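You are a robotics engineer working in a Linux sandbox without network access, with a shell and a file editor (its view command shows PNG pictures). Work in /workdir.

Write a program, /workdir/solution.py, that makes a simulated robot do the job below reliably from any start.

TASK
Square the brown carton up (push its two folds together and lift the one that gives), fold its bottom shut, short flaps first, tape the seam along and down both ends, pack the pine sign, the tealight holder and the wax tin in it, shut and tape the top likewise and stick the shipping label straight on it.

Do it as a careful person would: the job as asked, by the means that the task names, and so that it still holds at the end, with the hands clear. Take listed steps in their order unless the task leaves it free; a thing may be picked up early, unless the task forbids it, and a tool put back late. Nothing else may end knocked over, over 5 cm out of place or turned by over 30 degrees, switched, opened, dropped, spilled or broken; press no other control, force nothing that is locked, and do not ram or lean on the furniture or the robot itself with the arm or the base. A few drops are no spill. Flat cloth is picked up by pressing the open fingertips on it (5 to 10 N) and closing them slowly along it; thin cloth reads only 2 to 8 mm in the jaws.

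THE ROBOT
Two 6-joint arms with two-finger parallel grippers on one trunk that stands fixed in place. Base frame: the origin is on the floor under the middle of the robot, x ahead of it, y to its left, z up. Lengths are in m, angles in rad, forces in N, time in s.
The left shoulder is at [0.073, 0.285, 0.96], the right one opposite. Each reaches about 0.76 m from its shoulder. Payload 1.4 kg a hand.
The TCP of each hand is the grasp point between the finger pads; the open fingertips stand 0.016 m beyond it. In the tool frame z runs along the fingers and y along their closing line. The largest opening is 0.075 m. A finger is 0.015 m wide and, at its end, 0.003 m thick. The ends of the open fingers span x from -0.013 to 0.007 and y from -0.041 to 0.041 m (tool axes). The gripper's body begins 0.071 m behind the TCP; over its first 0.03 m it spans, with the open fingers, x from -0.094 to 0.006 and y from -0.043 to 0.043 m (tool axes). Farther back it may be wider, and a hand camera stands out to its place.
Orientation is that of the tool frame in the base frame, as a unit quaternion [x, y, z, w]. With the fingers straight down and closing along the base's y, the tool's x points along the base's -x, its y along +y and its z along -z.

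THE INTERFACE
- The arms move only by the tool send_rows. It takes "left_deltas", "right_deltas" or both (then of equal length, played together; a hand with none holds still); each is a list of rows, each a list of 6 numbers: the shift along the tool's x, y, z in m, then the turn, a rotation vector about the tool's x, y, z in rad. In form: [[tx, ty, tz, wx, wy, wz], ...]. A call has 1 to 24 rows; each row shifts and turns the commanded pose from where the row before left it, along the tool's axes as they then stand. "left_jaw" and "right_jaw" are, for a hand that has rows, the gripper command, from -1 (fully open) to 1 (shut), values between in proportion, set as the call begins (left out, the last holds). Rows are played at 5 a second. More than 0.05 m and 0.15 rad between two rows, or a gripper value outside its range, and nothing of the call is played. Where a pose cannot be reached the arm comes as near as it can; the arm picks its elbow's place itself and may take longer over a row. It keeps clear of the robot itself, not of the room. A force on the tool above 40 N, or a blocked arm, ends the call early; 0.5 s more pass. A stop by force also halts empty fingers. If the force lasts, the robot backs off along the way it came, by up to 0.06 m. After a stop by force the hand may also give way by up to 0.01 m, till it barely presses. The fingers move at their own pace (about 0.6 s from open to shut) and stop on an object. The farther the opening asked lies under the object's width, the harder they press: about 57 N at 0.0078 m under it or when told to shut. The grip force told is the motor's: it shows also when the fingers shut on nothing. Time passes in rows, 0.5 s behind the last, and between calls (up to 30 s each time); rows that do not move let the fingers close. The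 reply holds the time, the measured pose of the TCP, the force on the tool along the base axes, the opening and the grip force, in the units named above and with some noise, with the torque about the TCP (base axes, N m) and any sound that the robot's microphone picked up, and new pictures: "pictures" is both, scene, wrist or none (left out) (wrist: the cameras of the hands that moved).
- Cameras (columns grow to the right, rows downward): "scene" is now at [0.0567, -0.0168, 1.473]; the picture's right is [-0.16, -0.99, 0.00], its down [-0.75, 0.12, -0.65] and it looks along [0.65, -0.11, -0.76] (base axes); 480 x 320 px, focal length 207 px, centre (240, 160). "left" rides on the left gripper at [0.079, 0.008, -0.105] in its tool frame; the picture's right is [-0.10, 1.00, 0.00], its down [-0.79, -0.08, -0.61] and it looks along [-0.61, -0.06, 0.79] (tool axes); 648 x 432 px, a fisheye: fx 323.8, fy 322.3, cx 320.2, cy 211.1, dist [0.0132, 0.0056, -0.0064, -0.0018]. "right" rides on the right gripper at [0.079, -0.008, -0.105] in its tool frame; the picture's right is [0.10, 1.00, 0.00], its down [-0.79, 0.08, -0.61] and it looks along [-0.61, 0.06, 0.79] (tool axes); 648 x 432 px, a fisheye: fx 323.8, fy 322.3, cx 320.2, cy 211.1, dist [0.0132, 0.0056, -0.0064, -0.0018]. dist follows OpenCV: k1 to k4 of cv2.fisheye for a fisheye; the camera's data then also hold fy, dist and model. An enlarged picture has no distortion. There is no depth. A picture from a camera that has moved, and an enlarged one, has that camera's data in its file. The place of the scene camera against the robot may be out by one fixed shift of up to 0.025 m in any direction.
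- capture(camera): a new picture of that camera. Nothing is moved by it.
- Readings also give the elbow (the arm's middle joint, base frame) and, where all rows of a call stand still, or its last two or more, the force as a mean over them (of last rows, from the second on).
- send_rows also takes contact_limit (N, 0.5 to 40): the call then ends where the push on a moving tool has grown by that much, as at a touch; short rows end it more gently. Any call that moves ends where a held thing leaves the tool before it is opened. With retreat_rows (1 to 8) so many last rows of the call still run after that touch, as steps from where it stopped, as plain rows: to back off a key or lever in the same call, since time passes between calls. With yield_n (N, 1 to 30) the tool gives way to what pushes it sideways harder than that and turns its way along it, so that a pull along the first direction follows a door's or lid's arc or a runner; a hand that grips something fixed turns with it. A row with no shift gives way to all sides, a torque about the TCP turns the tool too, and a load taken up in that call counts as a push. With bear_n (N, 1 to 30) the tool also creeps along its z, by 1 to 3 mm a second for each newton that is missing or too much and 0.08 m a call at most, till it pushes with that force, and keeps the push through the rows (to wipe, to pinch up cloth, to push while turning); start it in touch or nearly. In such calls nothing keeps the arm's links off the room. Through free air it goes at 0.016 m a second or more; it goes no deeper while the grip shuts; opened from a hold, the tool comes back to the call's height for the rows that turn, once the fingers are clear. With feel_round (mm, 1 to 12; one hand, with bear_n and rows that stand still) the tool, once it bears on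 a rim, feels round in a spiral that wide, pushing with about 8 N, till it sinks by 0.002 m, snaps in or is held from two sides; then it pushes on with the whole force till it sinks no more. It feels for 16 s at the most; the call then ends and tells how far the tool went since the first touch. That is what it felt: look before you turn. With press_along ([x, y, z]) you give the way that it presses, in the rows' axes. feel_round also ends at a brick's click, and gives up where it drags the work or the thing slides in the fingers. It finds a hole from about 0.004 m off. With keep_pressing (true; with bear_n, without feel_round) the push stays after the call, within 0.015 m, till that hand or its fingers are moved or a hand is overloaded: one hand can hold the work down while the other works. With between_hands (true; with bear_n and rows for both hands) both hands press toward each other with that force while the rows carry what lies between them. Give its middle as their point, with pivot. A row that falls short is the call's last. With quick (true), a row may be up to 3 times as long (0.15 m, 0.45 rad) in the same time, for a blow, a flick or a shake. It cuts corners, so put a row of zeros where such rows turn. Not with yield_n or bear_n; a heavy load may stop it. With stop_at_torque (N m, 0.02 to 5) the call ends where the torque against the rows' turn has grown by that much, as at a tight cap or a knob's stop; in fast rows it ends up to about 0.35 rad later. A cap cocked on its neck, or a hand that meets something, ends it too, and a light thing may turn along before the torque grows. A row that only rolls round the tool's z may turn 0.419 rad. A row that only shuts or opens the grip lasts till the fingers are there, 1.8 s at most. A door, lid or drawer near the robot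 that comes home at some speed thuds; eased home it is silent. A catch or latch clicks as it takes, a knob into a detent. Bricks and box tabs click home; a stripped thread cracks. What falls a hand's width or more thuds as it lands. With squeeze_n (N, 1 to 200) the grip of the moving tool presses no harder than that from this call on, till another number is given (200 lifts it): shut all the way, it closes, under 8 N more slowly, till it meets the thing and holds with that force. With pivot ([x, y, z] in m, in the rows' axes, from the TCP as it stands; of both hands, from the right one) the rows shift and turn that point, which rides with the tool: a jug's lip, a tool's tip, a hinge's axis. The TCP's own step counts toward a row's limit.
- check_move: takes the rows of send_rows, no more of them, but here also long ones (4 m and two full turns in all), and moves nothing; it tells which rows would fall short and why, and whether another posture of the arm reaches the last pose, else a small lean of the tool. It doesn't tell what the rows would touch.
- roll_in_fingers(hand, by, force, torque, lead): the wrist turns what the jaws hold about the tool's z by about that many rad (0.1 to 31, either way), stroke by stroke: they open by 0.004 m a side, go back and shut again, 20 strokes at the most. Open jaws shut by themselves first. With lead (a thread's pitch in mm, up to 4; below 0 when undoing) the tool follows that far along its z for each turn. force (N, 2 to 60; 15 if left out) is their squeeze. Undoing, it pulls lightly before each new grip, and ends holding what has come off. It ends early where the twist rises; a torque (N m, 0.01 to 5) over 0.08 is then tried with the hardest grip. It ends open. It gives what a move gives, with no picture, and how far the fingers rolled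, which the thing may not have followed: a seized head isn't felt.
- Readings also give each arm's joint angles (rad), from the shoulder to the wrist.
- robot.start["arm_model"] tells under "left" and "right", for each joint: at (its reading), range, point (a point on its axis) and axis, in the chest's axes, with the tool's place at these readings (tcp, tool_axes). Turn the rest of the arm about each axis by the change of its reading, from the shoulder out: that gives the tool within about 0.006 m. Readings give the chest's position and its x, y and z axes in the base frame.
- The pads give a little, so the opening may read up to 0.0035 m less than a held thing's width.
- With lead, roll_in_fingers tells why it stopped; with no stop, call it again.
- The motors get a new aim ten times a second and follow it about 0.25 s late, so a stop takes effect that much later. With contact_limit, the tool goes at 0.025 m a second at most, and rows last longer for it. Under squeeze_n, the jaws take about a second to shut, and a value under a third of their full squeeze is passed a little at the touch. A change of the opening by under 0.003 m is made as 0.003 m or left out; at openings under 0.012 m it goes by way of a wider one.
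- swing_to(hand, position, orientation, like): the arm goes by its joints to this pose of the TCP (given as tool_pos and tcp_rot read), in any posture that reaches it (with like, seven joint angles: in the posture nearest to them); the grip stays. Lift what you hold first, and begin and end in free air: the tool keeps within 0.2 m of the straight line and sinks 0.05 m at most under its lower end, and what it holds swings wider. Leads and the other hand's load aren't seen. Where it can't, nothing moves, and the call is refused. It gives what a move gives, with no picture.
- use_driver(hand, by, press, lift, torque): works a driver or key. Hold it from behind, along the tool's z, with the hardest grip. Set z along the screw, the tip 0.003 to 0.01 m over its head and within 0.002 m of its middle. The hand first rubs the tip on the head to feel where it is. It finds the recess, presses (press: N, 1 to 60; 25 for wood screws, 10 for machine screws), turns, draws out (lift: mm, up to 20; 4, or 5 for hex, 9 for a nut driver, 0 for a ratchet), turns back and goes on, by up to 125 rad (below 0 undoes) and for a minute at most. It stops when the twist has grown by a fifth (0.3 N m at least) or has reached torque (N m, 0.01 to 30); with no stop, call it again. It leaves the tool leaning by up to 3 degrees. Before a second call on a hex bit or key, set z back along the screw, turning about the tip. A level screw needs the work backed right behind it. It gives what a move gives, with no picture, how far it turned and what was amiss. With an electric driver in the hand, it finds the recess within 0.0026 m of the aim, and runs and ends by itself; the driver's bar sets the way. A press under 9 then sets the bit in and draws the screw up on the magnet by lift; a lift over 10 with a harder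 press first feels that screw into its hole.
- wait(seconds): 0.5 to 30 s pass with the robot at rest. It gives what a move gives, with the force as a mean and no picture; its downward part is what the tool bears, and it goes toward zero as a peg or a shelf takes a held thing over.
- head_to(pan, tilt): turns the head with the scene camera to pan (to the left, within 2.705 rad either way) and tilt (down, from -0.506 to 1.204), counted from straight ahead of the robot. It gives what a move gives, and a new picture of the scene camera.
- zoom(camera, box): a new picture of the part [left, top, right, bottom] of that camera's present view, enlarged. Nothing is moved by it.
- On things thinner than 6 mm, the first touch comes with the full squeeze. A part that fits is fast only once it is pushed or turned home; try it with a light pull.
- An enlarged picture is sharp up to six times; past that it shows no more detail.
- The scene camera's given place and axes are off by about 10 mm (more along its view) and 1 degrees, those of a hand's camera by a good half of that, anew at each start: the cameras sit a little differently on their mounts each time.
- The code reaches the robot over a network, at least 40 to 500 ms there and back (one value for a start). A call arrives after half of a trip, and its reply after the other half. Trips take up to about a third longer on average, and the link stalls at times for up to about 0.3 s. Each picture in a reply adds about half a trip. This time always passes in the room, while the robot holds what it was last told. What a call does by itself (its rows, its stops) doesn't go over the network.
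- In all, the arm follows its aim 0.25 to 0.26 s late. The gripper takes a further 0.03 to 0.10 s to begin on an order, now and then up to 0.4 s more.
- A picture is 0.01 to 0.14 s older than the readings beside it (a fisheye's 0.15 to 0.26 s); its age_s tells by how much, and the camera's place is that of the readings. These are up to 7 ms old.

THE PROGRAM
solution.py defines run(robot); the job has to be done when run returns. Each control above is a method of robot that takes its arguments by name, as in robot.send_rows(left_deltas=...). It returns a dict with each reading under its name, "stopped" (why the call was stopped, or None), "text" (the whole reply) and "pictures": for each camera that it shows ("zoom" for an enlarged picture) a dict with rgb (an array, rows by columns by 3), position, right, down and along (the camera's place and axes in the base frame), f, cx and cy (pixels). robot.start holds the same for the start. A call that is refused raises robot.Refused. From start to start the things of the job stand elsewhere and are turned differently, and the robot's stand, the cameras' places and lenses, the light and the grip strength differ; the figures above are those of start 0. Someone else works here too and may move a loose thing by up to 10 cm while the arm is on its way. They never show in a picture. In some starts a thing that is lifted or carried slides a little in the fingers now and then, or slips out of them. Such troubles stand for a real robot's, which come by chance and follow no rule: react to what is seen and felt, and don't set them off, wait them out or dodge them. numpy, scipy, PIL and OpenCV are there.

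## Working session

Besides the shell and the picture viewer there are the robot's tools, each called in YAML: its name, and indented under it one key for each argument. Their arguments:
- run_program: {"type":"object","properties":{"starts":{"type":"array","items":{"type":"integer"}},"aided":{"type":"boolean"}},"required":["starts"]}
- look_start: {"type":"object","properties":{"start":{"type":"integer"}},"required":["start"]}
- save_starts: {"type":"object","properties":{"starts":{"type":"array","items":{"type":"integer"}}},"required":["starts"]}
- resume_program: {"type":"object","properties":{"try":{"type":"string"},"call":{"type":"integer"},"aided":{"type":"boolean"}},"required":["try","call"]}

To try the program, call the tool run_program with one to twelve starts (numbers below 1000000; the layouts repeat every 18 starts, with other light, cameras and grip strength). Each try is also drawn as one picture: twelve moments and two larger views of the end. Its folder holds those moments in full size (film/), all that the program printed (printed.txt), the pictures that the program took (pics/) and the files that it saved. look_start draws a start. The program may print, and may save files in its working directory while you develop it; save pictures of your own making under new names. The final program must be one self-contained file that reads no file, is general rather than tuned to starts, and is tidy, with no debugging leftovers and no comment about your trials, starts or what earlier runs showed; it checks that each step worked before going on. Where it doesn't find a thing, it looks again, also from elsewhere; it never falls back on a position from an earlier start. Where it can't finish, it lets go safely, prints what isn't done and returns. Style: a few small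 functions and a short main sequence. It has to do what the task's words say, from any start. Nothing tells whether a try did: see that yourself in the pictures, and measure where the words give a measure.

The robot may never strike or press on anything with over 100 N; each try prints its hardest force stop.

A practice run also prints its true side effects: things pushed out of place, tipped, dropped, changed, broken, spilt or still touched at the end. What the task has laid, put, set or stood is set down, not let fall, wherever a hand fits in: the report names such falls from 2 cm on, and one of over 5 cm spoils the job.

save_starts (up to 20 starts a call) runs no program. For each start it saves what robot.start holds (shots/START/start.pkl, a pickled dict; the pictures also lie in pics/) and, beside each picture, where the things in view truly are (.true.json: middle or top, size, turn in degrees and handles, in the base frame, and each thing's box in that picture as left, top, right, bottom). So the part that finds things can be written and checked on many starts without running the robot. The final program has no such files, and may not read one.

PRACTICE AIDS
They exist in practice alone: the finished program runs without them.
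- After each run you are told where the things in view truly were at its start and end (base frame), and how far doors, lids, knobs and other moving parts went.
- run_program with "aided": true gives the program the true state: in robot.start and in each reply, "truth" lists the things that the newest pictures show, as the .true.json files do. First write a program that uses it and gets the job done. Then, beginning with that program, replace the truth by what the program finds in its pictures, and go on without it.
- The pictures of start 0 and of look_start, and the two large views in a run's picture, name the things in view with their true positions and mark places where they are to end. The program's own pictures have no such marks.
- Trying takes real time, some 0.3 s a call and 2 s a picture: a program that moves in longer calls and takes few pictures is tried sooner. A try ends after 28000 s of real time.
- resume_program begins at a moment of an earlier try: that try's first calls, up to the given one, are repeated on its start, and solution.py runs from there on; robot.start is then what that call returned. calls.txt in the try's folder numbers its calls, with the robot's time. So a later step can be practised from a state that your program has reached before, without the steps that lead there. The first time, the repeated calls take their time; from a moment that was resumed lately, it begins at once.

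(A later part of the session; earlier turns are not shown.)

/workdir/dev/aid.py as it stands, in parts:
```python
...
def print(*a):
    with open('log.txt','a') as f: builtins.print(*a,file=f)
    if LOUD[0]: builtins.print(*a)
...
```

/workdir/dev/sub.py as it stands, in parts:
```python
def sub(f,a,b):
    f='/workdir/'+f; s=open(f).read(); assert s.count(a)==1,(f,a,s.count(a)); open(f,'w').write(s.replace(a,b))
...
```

run_program:
  starts: [122,133,139,199,204,214,192,218,213,140,143,149]
  aided: true

```text
start 122: the program ran to its end; ended at 1241 s after 645 calls; force stops 0; side effects: none; picture: runs/211_start122/film.png
truly, at the start (base frame, m): pine sign middle [0.267, -0.421, 0.764], turned 57.0 degrees; brown carton inside top [0.285, -0.005, 0.818], turned -90.0 degrees; tealight holder middle [0.394, -0.45, 0.775], turned 51.0 degrees; wax tin middle [0.337, -0.53, 0.769], turned 55.0 degrees; shipping label middle [0.405, 0.357, 0.83], turned -90.0 degrees; brown carton left bottom flap middle [0.245, 0.025, 0.748], turned to 0.0 degrees (shut 90.0, open 0.0); brown carton left wall middle [0.33, 0.025, 0.748], turned to 2.0 degrees (shut 90.0, open 0.0); brown carton front bottom flap middle [0.241, -0.005, 0.742], turned to 0.0 degrees (shut 90.0, open 0.0); brown carton right bottom flap middle [0.245, -0.185, 0.744], turned to -0.0 degrees (shut 90.0, open 0.0); brown carton back bottom flap middle [0.241, -0.155, 0.751], turned to 0.0 degrees (shut 90.0, open 0.0); brown carton back wall middle [0.33, -0.155, 0.751], turned to 178.0 degrees (shut 90.0, open 0.0); brown carton left top flap middle [0.415, 0.025, 0.748], turned to 0.0 degrees (shut 90.0, open 0.0); brown carton front top flap middle [0.419, -0.005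, 0.742], turned to 0.0 degrees (shut 90.0, open 0.0); red work board middle [0.324, -0.462, 0.747], turned 55.0 degrees; brown carton back top flap middle [0.419, -0.155, 0.751], turned to 0.0 degrees (shut 90.0, open 0.0); red tape gun middle [0.334, 0.217, 0.784], turned 0.0 degrees
truly, at the end (base frame, m): brown carton middle [0.42, -0.054, 0.792], turned -122.0 degrees; shipping label middle [0.331, -0.002, 0.845], turned 148.0 degrees; red work board middle [0.324, -0.462, 0.747], turned 55.0 degrees; label feeder middle [0.432, 0.357, 0.792], turned -90.0 degrees; black work board middle [0.341, 0.285, 0.747], turned -90.0 degrees; red tape gun middle [0.336, 0.22, 0.784], turned 0.0 degrees; brown carton right wall middle [0.3, -0.102, 0.792], turned to 92.2 degrees (shut 90.0, open 0.0)
truly, parts that move: brown carton left bottom flap turns from 90 (shut) to 0 (open) degrees: 0 at the start, -44.1 to 172 on the way, 89.7 at the end; brown carton left wall turns from 90 (shut) to 0 (open) degrees: 2 at the start, 2 to 135 on the way, 92.2 at the end; brown carton front bottom flap turns from 90 (shut) to 0 (open) degrees: 0 at the start, 0 to 90.5 on the way, 90 at the end; brown carton right bottom flap turns from 90 (shut) to 0 (open) degrees: -0 at the start, -44.4 to 172 on the way, 89.7 at the end; brown carton back bottom flap turns from 90 (shut) to 0 (open) degrees: 0 at the start, -6.7 to 90.4 on the way, 90 at the end; brown carton back wall turns from 90 (shut) to 0 (open) degrees: 178 at the start, 45 to 178 on the way, 87.8 at the end; brown carton left top flap turns from 90 (shut) to 0 (open) degrees: 0 at the start, -69.6 to 172 on the way, 95.2 at the end; brown carton front top flap turns from 90 (shut) to 0 (open) degrees: 0 at the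 start, -5.2 to 90.6 on the way, 90.6 at the end
DONE to step 16 #644

start 133: the program ran to its end; ended at 1517 s after 712 calls; force stops 0; side effects: none; picture: runs/211_start133/film.png
truly, at the start (base frame, m): pine sign middle [0.495, -0.566, 0.764], turned 175.0 degrees; brown carton inside top [0.409, -0.025, 0.818], turned -86.0 degrees; tealight holder middle [0.461, -0.44, 0.775], turned 169.0 degrees; wax tin middle [0.558, -0.453, 0.769], turned 173.0 degrees; shipping label middle [0.563, 0.333, 0.83], turned -93.0 degrees; brown carton back bottom flap middle [0.375, -0.177, 0.751], turned to 0.0 degrees (shut 90.0, open 0.0); brown carton left bottom flap middle [0.367, 0.003, 0.748], turned to 0.0 degrees (shut 90.0, open 0.0); brown carton front bottom flap middle [0.365, -0.028, 0.742], turned to 0.0 degrees (shut 90.0, open 0.0); brown carton back wall middle [0.464, -0.171, 0.751], turned to 178.0 degrees (shut 90.0, open 0.0); brown carton left wall middle [0.452, 0.008, 0.748], turned to 2.0 degrees (shut 90.0, open 0.0); red tape gun middle [0.484, 0.197, 0.784], turned -3.0 degrees; brown carton back top flap middle [0.553, -0.166, 0.751], turned to 0.0 degrees (shut 90.0, open 0.0); brown carton left top flap middle [0.537, 0.014, 0.748], turned to 0.0 degrees (shut 90.0, open 0.0); black work board middle [0.494, 0.264, 0.747], turned -93.0 degrees; red work board middle [0.504, -0.496, 0.747], turned 173.0 degrees
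truly, at the end (base frame, m): brown carton middle [0.48, -0.035, 0.792], turned -99.0 degrees; shipping label middle [0.374, -0.038, 0.845], turned 170.0 degrees; red work board middle [0.504, -0.496, 0.747], turned 173.0 degrees; black work board middle [0.494, 0.264, 0.747], turned -93.0 degrees; brown carton right wall middle [0.387, -0.131, 0.792], turned to 87.4 degrees (shut 90.0, open 0.0)
truly, parts that move: brown carton back bottom flap turns from 90 (shut) to 0 (open) degrees: 0 at the start, -10.8 to 90.4 on the way, 90 at the end; brown carton left bottom flap turns from 90 (shut) to 0 (open) degrees: 0 at the start, -44.1 to 169.8 on the way, 89.7 at the end; brown carton front bottom flap turns from 90 (shut) to 0 (open) degrees: 0 at the start, 0 to 90.4 on the way, 90 at the end; brown carton back wall turns from 90 (shut) to 0 (open) degrees: 178 at the start, 45 to 178 on the way, 92.6 at the end; brown carton left wall turns from 90 (shut) to 0 (open) degrees: 2 at the start, 2 to 135 on the way, 87.4 at the end; brown carton back top flap turns from 90 (shut) to 0 (open) degrees: 0 at the start, 0 to 90.3 on the way, 89.8 at the end; brown carton left top flap turns from 90 (shut) to 0 (open) degrees: 0 at the start, -68.9 to 162.6 on the way, 90.6 at the end; brown carton front top flap turns from 90 (shut) to 0 (open) degrees: 0 at the start, -5 to 90.4 on the way, 90.3 at the end
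#541 T seal>run_strip>go>roll>play>play: the arm was stopped: stopped in row 9 (left hand): the arm was blocked; the commanded pose is now the measured
DONE to step 16 #711

start 139: the program ran to its end; ended at 1529 s after 819 calls; force stops 0; side effects: none; picture: runs/211_start139/film.png
truly, at the start (base frame, m): pine sign middle [0.571, -0.465, 0.764], turned -73.0 degrees; brown carton inside top [0.408, 0.0, 0.818], turned -80.0 degrees; tealight holder middle [0.469, -0.545, 0.775], turned -79.0 degrees; wax tin middle [0.443, -0.451, 0.769], turned -75.0 degrees; shipping label middle [0.629, 0.382, 0.83], turned -92.0 degrees; brown carton back bottom flap middle [0.391, -0.155, 0.751], turned to 0.0 degrees (shut 90.0, open 0.0); brown carton left bottom flap middle [0.363, 0.023, 0.748], turned to 0.0 degrees (shut 90.0, open 0.0); brown carton front bottom flap middle [0.365, -0.008, 0.742], turned to 0.0 degrees (shut 90.0, open 0.0); brown carton left wall middle [0.447, 0.037, 0.748], turned to 2.0 degrees (shut 90.0, open 0.0); brown carton back wall middle [0.478, -0.14, 0.751], turned to 178.0 degrees (shut 90.0, open 0.0); brown carton left top flap middle [0.531, 0.052, 0.748], turned to 0.0 degrees (shut 90.0, open 0.0); brown carton back top flap middle [0.566, -0.125, 0.751], turned to 0.0 degrees (shut 90.0, open 0.0); brown carton front top flap middle [0.54, 0.023, 0.742], turned to 0.0 degrees (shut 90.0, open 0.0); red work board middle [0.504, -0.484, 0.747], turned -75.0 degrees; red tape gun middle [0.553, 0.245, 0.784], turned -2.0 degrees; black work board middle [0.562, 0.312, 0.747], turned -92.0 degrees
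truly, at the end (base frame, m): brown carton middle [0.472, 0.014, 0.792], turned -98.0 degrees; shipping label middle [0.369, 0.03, 0.845], turned 171.0 degrees; red work board middle [0.504, -0.484, 0.747], turned -75.0 degrees; brown carton left wall middle [0.412, 0.134, 0.792], turned to 92.2 degrees (shut 90.0, open 0.0)
truly, parts that move: brown carton back bottom flap turns from 90 (shut) to 0 (open) degrees: 0 at the start, -9.4 to 90.4 on the way, 90 at the end; brown carton left bottom flap turns from 90 (shut) to 0 (open) degrees: 0 at the start, -44.9 to 172 on the way, 89.7 at the end; brown carton front bottom flap turns from 90 (shut) to 0 (open) degrees: 0 at the start, -0.9 to 90.6 on the way, 90 at the end; brown carton left wall turns from 90 (shut) to 0 (open) degrees: 2 at the start, 2 to 135 on the way, 92.2 at the end; brown carton back wall turns from 90 (shut) to 0 (open) degrees: 178 at the start, 45 to 178 on the way, 87.8 at the end; brown carton left top flap turns from 90 (shut) to 0 (open) degrees: 0 at the start, -69.6 to 169 on the way, 91.8 at the end; brown carton back top flap turns from 90 (shut) to 0 (open) degrees: 0 at the start, -0.2 to 90.4 on the way, 90.2 at the end; brown carton front top flap turns from 90 (shut) to 0 (open) degrees: 0 at the start, -2 to 90.5 on the way, 90.5 at the end
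DONE to step 16 #818

start 199: the program ran to its end; ended at 1416 s after 661 calls; force stops 0; side effects: none; picture: runs/211_start199/film.png
truly, at the start (base frame, m): brown carton middle [0.43, 0.045, 0.742], turned -90.0 degrees; pine sign middle [0.591, -0.479, 0.764], turned -143.0 degrees; brown carton inside top [0.385, 0.045, 0.818], turned -90.0 degrees; tealight holder middle [0.482, -0.409, 0.775], turned -149.0 degrees; wax tin middle [0.562, -0.353, 0.769], turned -145.0 degrees; shipping label middle [0.505, 0.407, 0.83], turned -90.0 degrees; black work board middle [0.44, 0.335, 0.747], turned -90.0 degrees; red tape gun middle [0.433, 0.267, 0.784], turned 0.0 degrees; label feeder middle [0.531, 0.407, 0.792], turned -90.0 degrees; red work board middle [0.551, -0.422, 0.747], turned -145.0 degrees; brown carton left bottom flap middle [0.345, 0.075, 0.748], turned to 0.0 degrees (shut 90.0, open 0.0); brown carton right bottom flap middle [0.345, -0.135, 0.744], turned to -0.0 degrees (shut 90.0, open 0.0); brown carton left wall middle [0.43, 0.075, 0.748], turned to 2.0 degrees (shut 90.0, open 0.0); brown carton front bottom flap middle [0.341, 0.045, 0.742], turned to 0.0 degrees (shut 90.0, open 0.0)
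truly, at the end (base frame, m): brown carton middle [0.46, -0.011, 0.792], turned -120.0 degrees; shipping label middle [0.365, 0.035, 0.845], turned 148.0 degrees; black work board middle [0.44, 0.335, 0.747], turned -90.0 degrees; red tape gun middle [0.426, 0.266, 0.784], turned 1.0 degrees; red work board middle [0.551, -0.422, 0.747], turned -145.0 degrees
truly, parts that move: brown carton left bottom flap turns from 90 (shut) to 0 (open) degrees: 0 at the start, -44.3 to 172 on the way, 89.7 at the end; brown carton right bottom flap turns from 90 (shut) to 0 (open) degrees: -0 at the start, -42.9 to 172 on the way, 89.7 at the end; brown carton left wall turns from 90 (shut) to 0 (open) degrees: 2 at the start, 2 to 135 on the way, 92.1 at the end; brown carton front bottom flap turns from 90 (shut) to 0 (open) degrees: 0 at the start, 0 to 90.5 on the way, 90 at the end; brown carton left top flap turns from 90 (shut) to 0 (open) degrees: 0 at the start, -69.8 to 172 on the way, 99.3 at the end; brown carton back bottom flap turns from 90 (shut) to 0 (open) degrees: 0 at the start, -15.4 to 90.4 on the way, 90 at the end; brown carton front top flap turns from 90 (shut) to 0 (open) degrees: 0 at the start, -1.7 to 90.5 on the way, 90.5 at the end; brown carton back wall turns from 90 (shut) to 0 (open) degrees: 178 at the start, 45 to 178 on the way, 87.9 at the end
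DONE to step 16 #660

start 204: the program ran to its end; ended at 1556 s after 683 calls; force stops 0; side effects: none; picture: runs/211_start204/film.png
truly, at the start (base frame, m): pine sign middle [0.512, -0.523, 0.764], turned -168.0 degrees; brown carton inside top [0.466, 0.028, 0.818], turned -107.0 degrees; tealight holder middle [0.442, -0.414, 0.775], turned -174.0 degrees; wax tin middle [0.538, -0.396, 0.769], turned -170.0 degrees; shipping label middle [0.646, 0.452, 0.83], turned -87.0 degrees; brown carton front bottom flap middle [0.424, 0.041, 0.742], turned to 0.0 degrees (shut 90.0, open 0.0); brown carton left bottom flap middle [0.437, 0.069, 0.748], turned to 0.0 degrees (shut 90.0, open 0.0); brown carton back bottom flap middle [0.38, -0.102, 0.751], turned to 0.0 degrees (shut 90.0, open 0.0); brown carton back wall middle [0.464, -0.128, 0.751], turned to 178.0 degrees (shut 90.0, open 0.0); brown carton left wall middle [0.518, 0.044, 0.748], turned to 2.0 degrees (shut 90.0, open 0.0); brown carton back top flap middle [0.549, -0.155, 0.751], turned to 0.0 degrees (shut 90.0, open 0.0); brown carton left top flap middle [0.599, 0.019, 0.748], turned to 0.0 degrees (shut 90.0, open 0.0); brown carton front top flap middle [0.594, -0.011, 0.742], turned to 0.0 degrees (shut 90.0, open 0.0); red work board middle [0.5, -0.454, 0.747], turned -170.0 degrees
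truly, at the end (base frame, m): brown carton middle [0.477, 0.016, 0.792], turned -98.0 degrees; shipping label middle [0.369, 0.028, 0.845], turned 170.0 degrees; red work board middle [0.5, -0.454, 0.747], turned -170.0 degrees
truly, parts that move: brown carton front bottom flap turns from 90 (shut) to 0 (open) degrees: 0 at the start, 0 to 90.7 on the way, 90.1 at the end; brown carton left bottom flap turns from 90 (shut) to 0 (open) degrees: 0 at the start, -43.9 to 172 on the way, 89.8 at the end; brown carton back bottom flap turns from 90 (shut) to 0 (open) degrees: 0 at the start, -11.5 to 90.7 on the way, 90.1 at the end; brown carton back wall turns from 90 (shut) to 0 (open) degrees: 178 at the start, 45 to 178 on the way, 88.9 at the end; brown carton left wall turns from 90 (shut) to 0 (open) degrees: 2 at the start, 2 to 135 on the way, 91.1 at the end; brown carton back top flap turns from 90 (shut) to 0 (open) degrees: 0 at the start, -1.4 to 90.6 on the way, 90.4 at the end; brown carton left top flap turns from 90 (shut) to 0 (open) degrees: 0 at the start, -68.9 to 172 on the way, 93.9 at the end; brown carton front top flap turns from 90 (shut) to 0 (open) degrees: 0 at the start, -2.5 to 90.6 on the way, 90.6 at the end
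DONE to step 16 #682

start 214: the program ran to its end; ended at 1161 s after 650 calls; force stops 0; side effects: none; picture: runs/211_start214/film.png
truly, at the start (base frame, m): pine sign middle [0.4, -0.382, 0.764], turned 99.0 degrees; brown carton inside top [0.244, 0.075, 0.818], turned -77.0 degrees; tealight holder middle [0.512, -0.317, 0.775], turned 93.0 degrees; wax tin middle [0.525, -0.415, 0.769], turned 97.0 degrees; shipping label middle [0.441, 0.447, 0.83], turned -85.0 degrees; brown carton left wall middle [0.28, 0.115, 0.748], turned to 2.0 degrees (shut 90.0, open 0.0); brown carton left top flap middle [0.363, 0.134, 0.748], turned to 0.0 degrees (shut 90.0, open 0.0); brown carton back wall middle [0.322, -0.06, 0.751], turned to 178.0 degrees (shut 90.0, open 0.0); brown carton right bottom flap middle [0.246, -0.109, 0.744], turned to -0.0 degrees (shut 90.0, open 0.0); brown carton front top flap middle [0.374, 0.106, 0.742], turned to 0.0 degrees (shut 90.0, open 0.0); brown carton back bottom flap middle [0.235, -0.081, 0.751], turned to 0.0 degrees (shut 90.0, open 0.0); brown carton left bottom flap middle [0.197, 0.095, 0.748], turned to 0.0 degrees (shut 90.0, open 0.0); brown carton back top flap middle [0.408, -0.04, 0.751], turned to 0.0 degrees (shut 90.0, open 0.0); brown carton front bottom flap middle [0.201, 0.065, 0.742], turned to 0.0 degrees (shut 90.0, open 0.0); red work board middle [0.469, -0.373, 0.747], turned 97.0 degrees; red tape gun middle [0.382, 0.302, 0.784], turned 5.0 degrees
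truly, at the end (base frame, m): brown carton middle [0.41, 0.003, 0.792], turned -115.0 degrees; shipping label middle [0.314, 0.04, 0.845], turned 153.0 degrees; black work board middle [0.383, 0.37, 0.747], turned -85.0 degrees; red tape gun middle [0.382, 0.301, 0.784], turned 6.0 degrees; red work board middle [0.469, -0.373, 0.747], turned 97.0 degrees; brown carton left wall middle [0.386, 0.135, 0.792], turned to 91.6 degrees (shut 90.0, open 0.0)
truly, parts that move: brown carton left wall turns from 90 (shut) to 0 (open) degrees: 2 at the start, 2 to 135 on the way, 91.6 at the end; brown carton left top flap turns from 90 (shut) to 0 (open) degrees: 0 at the start, -69.7 to 172 on the way, 93 at the end; brown carton back wall turns from 90 (shut) to 0 (open) degrees: 178 at the start, 45 to 178 on the way, 88.4 at the end; brown carton right bottom flap turns from 90 (shut) to 0 (open) degrees: -0 at the start, -43 to 172 on the way, 89.7 at the end; brown carton front top flap turns from 90 (shut) to 0 (open) degrees: 0 at the start, -1.9 to 90.6 on the way, 90.6 at the end; brown carton back bottom flap turns from 90 (shut) to 0 (open) degrees: 0 at the start, -12.7 to 90.5 on the way, 90 at the end; brown carton left bottom flap turns from 90 (shut) to 0 (open) degrees: 0 at the start, -44.1 to 172 on the way, 89.7 at the end; brown carton back top flap turns from 90 (shut) to 0 (open) degrees: 0 at the start, -1.2 to 90.5 on the way, 90.3 at the end
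DONE to step 16 #649

start 192: the program ran to its end; ended at 1333 s after 660 calls; force stops 0; side effects: none; picture: runs/211_start192/film.png
truly, at the start (base frame, m): pine sign middle [0.435, -0.473, 0.764], turned 84.0 degrees; brown carton inside top [0.381, -0.048, 0.818], turned -86.0 degrees; tealight holder middle [0.56, -0.44, 0.775], turned 78.0 degrees; wax tin middle [0.548, -0.537, 0.769], turned 82.0 degrees; shipping label middle [0.562, 0.39, 0.83], turned -100.0 degrees; brown carton left bottom flap middle [0.338, -0.02, 0.748], turned to 0.0 degrees (shut 90.0, open 0.0); brown carton front bottom flap middle [0.337, -0.051, 0.742], turned to 0.0 degrees (shut 90.0, open 0.0); brown carton left wall middle [0.423, -0.014, 0.748], turned to 2.0 degrees (shut 90.0, open 0.0); brown carton left top flap middle [0.508, -0.008, 0.748], turned to 0.0 degrees (shut 90.0, open 0.0); brown carton back bottom flap middle [0.347, -0.2, 0.751], turned to 0.0 degrees (shut 90.0, open 0.0); brown carton front top flap middle [0.514, -0.038, 0.742], turned to 0.0 degrees (shut 90.0, open 0.0); brown carton back wall middle [0.436, -0.194, 0.751], turned to 178.0 degrees (shut 90.0, open 0.0); brown carton right bottom flap middle [0.353, -0.23, 0.744], turned to -0.0 degrees (shut 90.0, open 0.0); red tape gun middle [0.468, 0.264, 0.784], turned -10.0 degrees; red work board middle [0.504, -0.483, 0.747], turned 82.0 degrees; brown carton back top flap middle [0.524, -0.188, 0.751], turned to 0.0 degrees (shut 90.0, open 0.0)
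truly, at the end (base frame, m): brown carton middle [0.464, 0.021, 0.792], turned -99.0 degrees; shipping label middle [0.358, 0.035, 0.845], turned 171.0 degrees; red work board middle [0.504, -0.483, 0.747], turned 82.0 degrees; black work board middle [0.486, 0.33, 0.747], turned -100.0 degrees; red tape gun middle [0.475, 0.266, 0.784], turned -10.0 degrees; label feeder middle [0.588, 0.385, 0.792], turned -100.0 degrees; brown carton left wall middle [0.404, 0.141, 0.792], turned to 91.7 degrees (shut 90.0, open 0.0)
truly, parts that move: brown carton left bottom flap turns from 90 (shut) to 0 (open) degrees: 0 at the start, -44.9 to 172 on the way, 89.7 at the end; brown carton front bottom flap turns from 90 (shut) to 0 (open) degrees: 0 at the start, 0 to 90.6 on the way, 90 at the end; brown carton left wall turns from 90 (shut) to 0 (open) degrees: 2 at the start, 2 to 135 on the way, 91.7 at the end; brown carton left top flap turns from 90 (shut) to 0 (open) degrees: 0 at the start, -69.8 to 162.6 on the way, 92.9 at the end; brown carton back bottom flap turns from 90 (shut) to 0 (open) degrees: 0 at the start, -11.2 to 90.5 on the way, 90 at the end; brown carton front top flap turns from 90 (shut) to 0 (open) degrees: 0 at the start, -1.9 to 90.6 on the way, 90.6 at the end; brown carton back wall turns from 90 (shut) to 0 (open) degrees: 178 at the start, 45 to 178 on the way, 88.3 at the end; brown carton right bottom flap turns from 90 (shut) to 0 (open) degrees: -0 at the start, -43.9 to 172 on the way, 89.7 at the end
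DONE to step 16 #659

start 218: the program ran to its end; ended at 1406 s after 689 calls; force stops 0; side effects: none; picture: runs/211_start218/film.png
truly, at the start (base frame, m): pine sign middle [0.388, -0.499, 0.764], turned 94.0 degrees; brown carton inside top [0.382, -0.127, 0.818], turned -82.0 degrees; tealight holder middle [0.507, -0.446, 0.775], turned 88.0 degrees; wax tin middle [0.51, -0.544, 0.769], turned 92.0 degrees; shipping label middle [0.559, 0.344, 0.83], turned -91.0 degrees; brown carton left bottom flap middle [0.338, -0.103, 0.748], turned to 0.0 degrees (shut 90.0, open 0.0); brown carton front bottom flap middle [0.338, -0.133, 0.742], turned to 0.0 degrees (shut 90.0, open 0.0); brown carton left wall middle [0.422, -0.091, 0.748], turned to 2.0 degrees (shut 90.0, open 0.0); brown carton left top flap middle [0.506, -0.079, 0.748], turned to 0.0 degrees (shut 90.0, open 0.0); brown carton back bottom flap middle [0.359, -0.282, 0.751], turned to 0.0 degrees (shut 90.0, open 0.0); red tape gun middle [0.485, 0.205, 0.784], turned -1.0 degrees; brown carton back wall middle [0.447, -0.269, 0.751], turned to 178.0 degrees (shut 90.0, open 0.0); brown carton right bottom flap middle [0.367, -0.311, 0.744], turned to -0.0 degrees (shut 90.0, open 0.0); red work board middle [0.458, -0.497, 0.747], turned 92.0 degrees; brown carton back top flap middle [0.535, -0.257, 0.751], turned to 0.0 degrees (shut 90.0, open 0.0); black work board middle [0.493, 0.273, 0.747], turned -91.0 degrees
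truly, at the end (base frame, m): brown carton middle [0.459, -0.024, 0.792], turned -98.0 degrees; shipping label middle [0.352, -0.005, 0.845], turned 172.0 degrees; red work board middle [0.458, -0.497, 0.747], turned 92.0 degrees; black work board middle [0.493, 0.273, 0.747], turned -91.0 degrees; label feeder middle [0.585, 0.344, 0.792], turned -91.0 degrees; brown carton right wall middle [0.369, -0.116, 0.792], turned to 92.4 degrees (shut 90.0, open 0.0)
truly, parts that move: brown carton left bottom flap turns from 90 (shut) to 0 (open) degrees: 0 at the start, -44.7 to 172 on the way, 89.7 at the end; brown carton front bottom flap turns from 90 (shut) to 0 (open) degrees: 0 at the start, -1.4 to 90.7 on the way, 90 at the end; brown carton left wall turns from 90 (shut) to 0 (open) degrees: 2 at the start, 2 to 135 on the way, 92.4 at the end; brown carton left top flap turns from 90 (shut) to 0 (open) degrees: 0 at the start, -69.7 to 172 on the way, 99.4 at the end; brown carton back bottom flap turns from 90 (shut) to 0 (open) degrees: 0 at the start, -9.3 to 90.4 on the way, 90 at the end; brown carton back wall turns from 90 (shut) to 0 (open) degrees: 178 at the start, 45 to 178 on the way, 87.6 at the end; brown carton right bottom flap turns from 90 (shut) to 0 (open) degrees: -0 at the start, -43.2 to 172 on the way, 89.7 at the end; brown carton back top flap turns from 90 (shut) to 0 (open) degrees: 0 at the start, -0.1 to 90.6 on the way, 90.2 at the end
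#430 T pack>stow_good>approach>travel>play>play: the arm was stopped: stopped in row 1 (right hand): the held thing left the tool; the commanded pose is now th
DONE to step 16 #688

start 213: the program ran to its end; ended at 1131 s after 619 calls; force stops 0; side effects: none; picture: runs/211_start213/film.png
truly, at the start (base frame, m): brown carton middle [0.305, -0.014, 0.742], turned -92.0 degrees; pine sign middle [0.345, -0.432, 0.764], turned 2.0 degrees; brown carton inside top [0.26, -0.012, 0.818], turned -92.0 degrees; tealight holder middle [0.395, -0.552, 0.775], turned -4.0 degrees; wax tin middle [0.297, -0.551, 0.769], turned 0.0 degrees; shipping label middle [0.42, 0.341, 0.83], turned -89.0 degrees; label feeder middle [0.446, 0.342, 0.792], turned -89.0 degrees; black work board middle [0.356, 0.268, 0.747], turned -89.0 degrees; red tape gun middle [0.351, 0.2, 0.784], turned 1.0 degrees; brown carton back wall middle [0.299, -0.164, 0.751], turned to 178.0 degrees (shut 90.0, open 0.0); brown carton back bottom flap middle [0.211, -0.16, 0.751], turned to 0.0 degrees (shut 90.0, open 0.0); brown carton back top flap middle [0.388, -0.167, 0.751], turned to 0.0 degrees (shut 90.0, open 0.0); red work board middle [0.345, -0.502, 0.747], turned 0.0 degrees; carton leaflet middle [0.574, -0.141, 0.873], turned -92.0 degrees; brown carton front bottom flap middle [0.216, -0.011, 0.742], turned to 0.0 degrees (shut 90.0, open 0.0); brown carton front top flap middle [0.394, -0.017, 0.742], turned to 0.0 degrees (shut 90.0, open 0.0)
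truly, at the end (base frame, m): brown carton middle [0.404, -0.067, 0.792], turned -119.0 degrees; shipping label middle [0.31, -0.012, 0.845], turned 152.0 degrees; red work board middle [0.345, -0.502, 0.747], turned 0.0 degrees; label feeder middle [0.446, 0.342, 0.792], turned -89.0 degrees; black work board middle [0.357, 0.268, 0.747], turned -89.0 degrees; red tape gun middle [0.352, 0.202, 0.784], turned 1.0 degrees; brown carton right wall middle [0.286, -0.12, 0.792], turned to 92.2 degrees (shut 90.0, open 0.0); brown carton right top flap middle [0.306, -0.088, 0.835], turned to 96.9 degrees (shut 90.0, open 0.0)
truly, parts that move: brown carton back wall turns from 90 (shut) to 0 (open) degrees: 178 at the start, 45 to 178 on the way, 87.8 at the end; brown carton back bottom flap turns from 90 (shut) to 0 (open) degrees: 0 at the start, -8.5 to 90.5 on the way, 90 at the end; brown carton back top flap turns from 90 (shut) to 0 (open) degrees: 0 at the start, -1 to 90.5 on the way, 90.3 at the end; brown carton front bottom flap turns from 90 (shut) to 0 (open) degrees: 0 at the start, 0 to 90.5 on the way, 90 at the end; brown carton front top flap turns from 90 (shut) to 0 (open) degrees: 0 at the start, -4.2 to 90.5 on the way, 90.5 at the end; brown carton left top flap turns from 90 (shut) to 0 (open) degrees: 0 at the start, -69.8 to 172 on the way, 93.2 at the end; brown carton left wall turns from 90 (shut) to 0 (open) degrees: 2 at the start, 2 to 135 on the way, 92.2 at the end; brown carton left bottom flap turns from 90 (shut) to 0 (open) degrees: 0 at the start, -44.9 to 172 on the way, 89.7 at the end
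DONE to step 16 #618

start 140: the program ran to its end; ended at 1250 s after 645 calls; force stops 0; side effects: none; picture: runs/211_start140/film.png
truly, at the start (base frame, m): pine sign middle [0.267, -0.421, 0.764], turned 57.0 degrees; brown carton inside top [0.285, -0.005, 0.818], turned -90.0 degrees; tealight holder middle [0.394, -0.45, 0.775], turned 51.0 degrees; wax tin middle [0.337, -0.53, 0.769], turned 55.0 degrees; shipping label middle [0.405, 0.357, 0.83], turned -90.0 degrees; brown carton left bottom flap middle [0.245, 0.025, 0.748], turned to 0.0 degrees (shut 90.0, open 0.0); brown carton left wall middle [0.33, 0.025, 0.748], turned to 2.0 degrees (shut 90.0, open 0.0); brown carton front bottom flap middle [0.241, -0.005, 0.742], turned to 0.0 degrees (shut 90.0, open 0.0); brown carton right wall middle [0.33, -0.185, 0.744], turned to 2.0 degrees (shut 90.0, open 0.0); brown carton left top flap middle [0.415, 0.025, 0.748], turned to 0.0 degrees (shut 90.0, open 0.0); brown carton back wall middle [0.33, -0.155, 0.751], turned to 178.0 degrees (shut 90.0, open 0.0); brown carton right bottom flap middle [0.245, -0.185, 0.744], turned to -0.0 degrees (shut 90.0, open 0.0); brown carton front top flap middle [0.419, -0.005, 0.742], turned to 0.0 degrees (shut 90.0, open 0.0); red work board middle [0.324, -0.462, 0.747], turned 55.0 degrees; brown carton back top flap middle [0.419, -0.155, 0.751], turned to 0.0 degrees (shut 90.0, open 0.0); brown carton back bottom flap middle [0.241, -0.155, 0.751], turned to 0.0 degrees (shut 90.0, open 0.0)
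truly, at the end (base frame, m): brown carton middle [0.421, -0.052, 0.792], turned -120.0 degrees; shipping label middle [0.331, -0.002, 0.845], turned 150.0 degrees; red work board middle [0.324, -0.462, 0.747], turned 55.0 degrees; label feeder middle [0.431, 0.357, 0.792], turned -90.0 degrees; black work board middle [0.34, 0.285, 0.747], turned -90.0 degrees; red tape gun middle [0.334, 0.22, 0.784], turned 0.0 degrees; brown carton right wall middle [0.303, -0.104, 0.792], turned to 92.2 degrees (shut 90.0, open 0.0)
truly, parts that move: brown carton left bottom flap turns from 90 (shut) to 0 (open) degrees: 0 at the start, -44.6 to 172 on the way, 89.7 at the end; brown carton left wall turns from 90 (shut) to 0 (open) degrees: 2 at the start, 2 to 135 on the way, 92.2 at the end; brown carton front bottom flap turns from 90 (shut) to 0 (open) degrees: 0 at the start, -1.5 to 90.5 on the way, 90 at the end; brown carton right wall turns from 90 (shut) to 0 (open) degrees: 2 at the start, 2 to 135 on the way, 92.2 at the end; brown carton left top flap turns from 90 (shut) to 0 (open) degrees: 0 at the start, -69.8 to 171.8 on the way, 92.2 at the end; brown carton back wall turns from 90 (shut) to 0 (open) degrees: 178 at the start, 45 to 178 on the way, 87.8 at the end; brown carton right bottom flap turns from 90 (shut) to 0 (open) degrees: -0 at the start, -43.3 to 172 on the way, 89.7 at the end; brown carton front top flap turns from 90 (shut) to 0 (open) degrees: 0 at the start, -1.7 to 90.5 on the way, 90.5 at the end
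DONE to step 16 #644

start 143: the program ran to its end; ended at 1213 s after 650 calls; force stops 0; side effects: none; picture: runs/211_start143/film.png
truly, at the start (base frame, m): pine sign middle [0.493, -0.445, 0.764], turned -91.0 degrees; brown carton inside top [0.297, 0.006, 0.818], turned -79.0 degrees; tealight holder middle [0.371, -0.49, 0.775], turned -97.0 degrees; wax tin middle [0.376, -0.392, 0.769], turned -93.0 degrees; shipping label middle [0.464, 0.365, 0.83], turned -91.0 degrees; brown carton left bottom flap middle [0.252, 0.028, 0.748], turned to 0.0 degrees (shut 90.0, open 0.0); brown carton back bottom flap middle [0.283, -0.149, 0.751], turned to 0.0 degrees (shut 90.0, open 0.0); brown carton front bottom flap middle [0.254, -0.002, 0.742], turned to 0.0 degrees (shut 90.0, open 0.0); brown carton left wall middle [0.335, 0.045, 0.748], turned to 2.0 degrees (shut 90.0, open 0.0); brown carton back wall middle [0.37, -0.132, 0.751], turned to 178.0 degrees (shut 90.0, open 0.0); brown carton left top flap middle [0.418, 0.061, 0.748], turned to 0.0 degrees (shut 90.0, open 0.0); brown carton front top flap middle [0.428, 0.032, 0.742], turned to 0.0 degrees (shut 90.0, open 0.0); red work board middle [0.424, -0.442, 0.747], turned -93.0 degrees; brown carton back top flap middle [0.457, -0.115, 0.751], turned to 0.0 degrees (shut 90.0, open 0.0); red tape gun middle [0.39, 0.226, 0.784], turned -1.0 degrees; black work board middle [0.398, 0.294, 0.747], turned -91.0 degrees
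truly, at the end (base frame, m): brown carton middle [0.455, -0.011, 0.792], turned -100.0 degrees; shipping label middle [0.347, -0.004, 0.845], turned 171.0 degrees; red work board middle [0.424, -0.442, 0.747], turned -93.0 degrees; black work board middle [0.398, 0.294, 0.747], turned -91.0 degrees; label feeder middle [0.49, 0.364, 0.792], turned -91.0 degrees; red tape gun middle [0.392, 0.228, 0.784], turned -1.0 degrees
truly, parts that move: brown carton left bottom flap turns from 90 (shut) to 0 (open) degrees: 0 at the start, -44.7 to 172 on the way, 89.7 at the end; brown carton back bottom flap turns from 90 (shut) to 0 (open) degrees: 0 at the start, -8.6 to 90.5 on the way, 90 at the end; brown carton front bottom flap turns from 90 (shut) to 0 (open) degrees: 0 at the start, -1.8 to 90.5 on the way, 90 at the end; brown carton left wall turns from 90 (shut) to 0 (open) degrees: 2 at the start, 2 to 135 on the way, 88.1 at the end; brown carton back wall turns from 90 (shut) to 0 (open) degrees: 178 at the start, 45 to 178 on the way, 91.9 at the end; brown carton left top flap turns from 90 (shut) to 0 (open) degrees: 0 at the start, -69.9 to 172 on the way, 92.5 at the end; brown carton front top flap turns from 90 (shut) to 0 (open) degrees: 0 at the start, -2.6 to 90.4 on the way, 90.4 at the end; brown carton back top flap turns from 90 (shut) to 0 (open) degrees: 0 at the start, 0 to 90.5 on the way, 90.3 at the end
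DONE to step 16 #649

start 149: the program ran to its end; ended at 1535 s after 731 calls; force stops 0; side effects: none; picture: runs/211_start149/film.png
truly, at the start (base frame, m): brown carton middle [0.445, 0.056, 0.742], turned -104.0 degrees; pine sign middle [0.377, -0.387, 0.764], turned 84.0 degrees; brown carton inside top [0.402, 0.066, 0.818], turned -104.0 degrees; tealight holder middle [0.502, -0.354, 0.775], turned 78.0 degrees; wax tin middle [0.489, -0.451, 0.769], turned 82.0 degrees; shipping label middle [0.571, 0.445, 0.83], turned -85.0 degrees; red work board middle [0.446, -0.396, 0.747], turned 82.0 degrees; black work board middle [0.512, 0.368, 0.747], turned -85.0 degrees; red tape gun middle [0.511, 0.3, 0.784], turned 5.0 degrees; label feeder middle [0.597, 0.447, 0.792], turned -85.0 degrees; brown carton left bottom flap middle [0.369, 0.105, 0.748], turned to 0.0 degrees (shut 90.0, open 0.0); brown carton front bottom flap middle [0.359, 0.077, 0.742], turned to 0.0 degrees (shut 90.0, open 0.0)
truly, at the end (base frame, m): brown carton middle [0.455, 0.023, 0.792], turned -98.0 degrees; shipping label middle [0.352, 0.025, 0.845], turned 171.0 degrees; red work board middle [0.446, -0.396, 0.747], turned 82.0 degrees; black work board middle [0.512, 0.368, 0.747], turned -85.0 degrees; red tape gun middle [0.511, 0.299, 0.784], turned 5.0 degrees; brown carton left wall middle [0.394, 0.141, 0.792], turned to 91.4 degrees (shut 90.0, open 0.0)
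truly, parts that move: brown carton left bottom flap turns from 90 (shut) to 0 (open) degrees: 0 at the start, -44.3 to 172 on the way, 89.7 at the end; brown carton front bottom flap turns from 90 (shut) to 0 (open) degrees: 0 at the start, 0 to 90.4 on the way, 90 at the end; brown carton left wall turns from 90 (shut) to 0 (open) degrees: 2 at the start, 2 to 135 on the way, 91.4 at the end; brown carton back bottom flap turns from 90 (shut) to 0 (open) degrees: 0 at the start, -13.1 to 90.5 on the way, 90 at the end; brown carton right bottom flap turns from 90 (shut) to 0 (open) degrees: -0 at the start, -44.9 to 166.8 on the way, 89.7 at the end; brown carton back wall turns from 90 (shut) to 0 (open) degrees: 178 at the start, 45 to 178 on the way, 88.6 at the end; brown carton left top flap turns from 90 (shut) to 0 (open) degrees: 0 at the start, -70 to 172 on the way, 93.6 at the end; brown carton front top flap turns from 90 (shut) to 0 (open) degrees: 0 at the start, -1.9 to 90.5 on the way, 90.5 at the end
#655 T put_label>peel_label: more than the label is between the fingers
DONE to step 16 #730
```

```bash
cd /workdir && cp -r src src_bak211 && sh dev/final.sh && wc solution.py && grep -n "DEV" solution.py | head; cat src/z_main.py src/y_flow.py; cat dev/final.sh
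```

```text
  2297  14434 116107 solution.py
  2297  14434 116107 solution.py


def give_up(arms, eyes):
    """Let go of everything, and put the tape gun back if that can be done."""
    for step, *what in ((let_go,), (move_gun, 'home'))[:2 if eyes.gun_places else 1]:
        with contextlib.suppress(Trouble, arms.robot.Refused):
            step(arms, eyes, *what)


def run(robot):
    arms = Arms(robot)
    eyes = Eyes(robot, arms)
    for index, step in enumerate(STEPS):
        if not attempt(arms, eyes, *step):
            give_up(arms, eyes)
            print('Not done: ' + '; '.join(title for title, *_ in STEPS[index:]) + '.')
            return
    print('The carton is packed, taped and labelled.')


# ---------------------------------------------------------------- the job


def look_round(arms, eyes):
    arms.park()
    eyes.survey()
    eyes.gauge_arms()
    eyes.take_stock()
    eyes.site = choose_site(arms, eyes.box)
    eyes.gun_places = dict(home=eyes.lying_gun, stand=gun_stand(arms, eyes.lying_gun))
    for name in GOODS:
        eyes.good(name)


STEPS = [('finding the things', look_round),
         ('laying the tape gun aside', move_gun, 'stand'),
         ('squaring the carton up', square_up),
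         ('standing it bottom up', turn_to, BOTTOM_UP),
         ('easing the short bottom flaps', ease_bottom),
         ('folding the short bottom flaps', fold_short_flaps),
         ('shutting and taping the bottom', seal),
         ('turning the carton upright', turn_to, UPRIGHT),
         ('opening it wide', open_up),
         *((f'packing the {name}', pack, name) for name in GOODS),
         ('folding the short top flaps', fold_short_flaps),
         ('shutting and taping the top', seal),
         ('putting the tape gun back', move_gun, 'home'),
         ('laying the label on', put_label),
         ('rubbing the label on', rub_label)]
TRIES = 4


def let_go(arms, eyes):
    """Ease off, put back what is carried and take both hands out of the way."""
    for hand, arm in arms.arm.items():
        arm.bias = ZERO
        if arm.origin is not None and arms.gap(hand) < 0.01:
            arm.take()
    arms.things['carton'] = eyes.box.block()._replace(half=eyes.box.block().half + 0.02)
    pinching = {hand: 0.03 for hand, arm in arms.arm.items() if arm.origin is None and arm.opening < 0.0005 < arms.gap(hand)}
    with contextlib.suppress(Trouble):
        arms.move(rest=3, opening=pinching, **{hand: Pose(arms.where(hand, TIP), arms.reading(hand)[1]) for hand in SIDE})
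    for hand, arm in arms.arm.items():
        for _ in range(4):
            with contextlib.suppress(Trouble):
                arms.withdraw(hand)
            if arms.things['carton'].gap(arms.where(hand)) > 0.02:
                break
        if arm.origin is not None:
            arms.move(step=0.015, **{hand: arms.aim(hand).moved(0.06 * UP)})
            arms.set_down(hand, arm.origin, 0.075)
    arms.park()


def attempt(arms, eyes, title, step, *what):
    """Do a step; after trouble, let go, look at everything anew and try it again. Tells whether it is done."""
    for count in range(TRIES):
        try:
            if count:
                let_go(arms, eyes)
                eyes.take_stock()
            step(arms, eyes, *what)
            eyes.or_else = []
            return True
        except (Trouble, arms.robot.Refused) as trouble:
            print(f'Trouble {title}: {trouble}')  # DEV troubled(arms, eyes, title, trouble)
    return False
cd /workdir; python3 - <<'P'
import glob,re
parts=[re.sub(r'  # DEV .*','',open(f).read()).strip('\n') for f in sorted(glob.glob('src/[a-z]*.py'))]
open('solution.py','w').write('\n\n\n'.join(parts)+'\n')
P
python3 -m py_compile solution.py; wc solution.py
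```

```bash
cd /workdir && python3 - <<'P'
exec(open('/workdir/dev/sub.py').read())
import inspect
print(open('/workdir/dev/sub.py').read())
P
sed -n 1,60p src/a_geometry.py; grep -n "print" src/*.py | grep -v "# DEV.*print"
```

```text
def sub(f,a,b):
    f='/workdir/'+f; s=open(f).read(); assert s.count(a)==1,(f,a,s.count(a)); open(f,'w').write(s.replace(a,b))
def func(f,name,text):
    import re
    f='/workdir/'+f; s=open(f).read(); m=re.search(r'^( *)def %s\('%name,s,re.M); assert m,name; ind=m.group(1)
    e=re.search(r'\n\n+(?= {0,%d}\S)'%len(ind),s[m.start():]); end=m.start()+e.start() if e else len(s.rstrip('\n'))
    open(f,'w').write(s[:m.start()]+text.strip('\n')+s[end:])

"""Square up a flat carton, close and tape its bottom, pack it, close and tape its top, and label it."""
import contextlib
import functools
import itertools
import re
from collections import namedtuple

import cv2
import numpy as np
from scipy.optimize import least_squares
from scipy.spatial.transform import Rotation as Rot

# ---------------------------------------------------------------- geometry

AHEAD, LEFT, UP = np.eye(3)
ZERO = np.zeros(3)
SIDE = {'left': 1.0, 'right': -1.0}
OTHER = {'left': 'right', 'right': 'left'}
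TABLE = 0.74
BOARD = TABLE + 0.015
TIP = np.array([-0.003, 0.0, 0.016])


class Trouble(Exception):
    """A step did not go as planned."""


def expect(holds, what):
    if not holds:
        raise Trouble(what)


def norm(v):
    return np.linalg.norm(v, axis=-1)


def unit(v):
    return np.asarray(v, float) / norm(v)[..., None]


def cos(degrees):
    return np.cos(np.radians(degrees))


def sin(degrees):
    return np.sin(np.radians(degrees))


def wrap(degrees, period=360):
    return (degrees + period / 2) % period - period / 2


def turn(axis, degrees):
    return Rot.from_rotvec(unit(axis) * np.radians(degrees)).as_matrix()


def yawed(degrees):
    c, s = cos(degrees), sin(degrees)
    return np.array([[c, -s, 0], [s, c, 0], [0, 0, 1]])

src/i_pack.py:129:        print(f'The {name} has slipped out into the carton.')
src/y_flow.py:68:            print(f'Trouble {title}: {trouble}')  # DEV troubled(arms, eyes, title, trouble)
src/z_main.py:16:            print('Not done: ' + '; '.join(title for title, *_ in STEPS[index:]) + '.')
src/z_main.py:18:    print('The carton is packed, taped and labelled.')
```

```bash
cd /workdir && sh dev/l.sh 211 133 "blocked" 25 2>/dev/null | cut -c1-220 | head -60; cat dev/l.sh; cat dev/oo.py
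```

```text
== 133
#541 T seal>run_strip>go>roll>play>play: the arm was stopped: stopped in row 9 (left hand): the arm was blocked; 
1160 #542 > let_go
1179 #549 down 22 held up 1 F(-1 -1 -1)
1180 #550 down 11 held up 1 F(1 0 -1)
1182 #551 down 2 held up 1 F(0 0 0)
1183 #552 down -7 held up 8 F(0 1 4)
1204 #566 > pick_gun
1212 #570 pick held up -0
1216 #574 BOX 3 (0.423 -0.036) y-36 a90[90 90 90 90] TRUE 3 (0.423 -0.029) y-37 a87[90 90 91 90]
1224 #577 held gun off [ 1. -3.  3.] [-0. -0.  1.] true [1. 4. 4.]
1234 #581 held gun off [-4. -4.  1.] [-0.  0. -0.] true [-3.  4. -0.]
1234 #581 > run_strip
     #584 heard: rip
     #585 heard: rip
     #586 heard: rip
     #589 heard: rip
     #590 heard: rip
     #591 heard: rip
     #592 heard: rip
1262 #594 BOX 3 (0.428 -0.036) y-39 a90[90 90 90 90] TRUE 3 (0.428 -0.029) y-40 a87[90 90 91 90] Q 0.88 0.14 0.73
1262 #595 BOX 3 (0.428 -0.036) y-39 a90[90 90 90 90] TRUE 3 (0.428 -0.029) y-40 a87[90 90 91 90]
     #598 heard: rip
     #600 heard: rip
     #601 heard: rip, snap, rip
     #602 heard: rip, snap
# l.sh run start from-pattern [n]
f=/workdir/runs/$1_start$2/log.txt; echo "== $2"; sed -n "/$3/,\$p" $f | grep -v "^level\|gun err\|tips\| span \|^Trouble" | sed 's/np.float64//g; s/the commanded pose.*//' | cut -c1-170 | awk '{k=$0; sub(/^ *[0-9]+ #[0-9]+ /,"",k); if(k!=p) print; p=k}' | head -${4:-40}
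import sys,glob,cv2,numpy as np
# oo.py run cols scale start:call,call ...
a=sys.argv[1:]; ims=[]
for spec in a[3:]:
    s,calls=spec.split(':')
    fs=sorted(glob.glob('/workdir/runs/%s_start%s/o_*.jpg'%(a[0],s)))
    for c in calls.split(','):
        if '-' in c: lo,hi=map(int,c.split('-')); ims+=[cv2.imread(f) for f in fs if lo<=int(f[-8:-4])<=hi]
        else: ims.append(cv2.imread(min(fs,key=lambda f:abs(int(f[-8:-4])-int(c)))))
cols,sc=int(a[1]),float(a[2]); ims=[cv2.resize(i,None,fx=sc,fy=sc,interpolation=cv2.INTER_AREA) for i in ims]; ims+=[ims[0]*0]*(-len(ims)%cols)
cv2.imwrite('/workdir/pics/a.png',np.vstack([np.hstack(ims[i:i+cols]) for i in range(0,len(ims),cols)])); print(len(ims))
```

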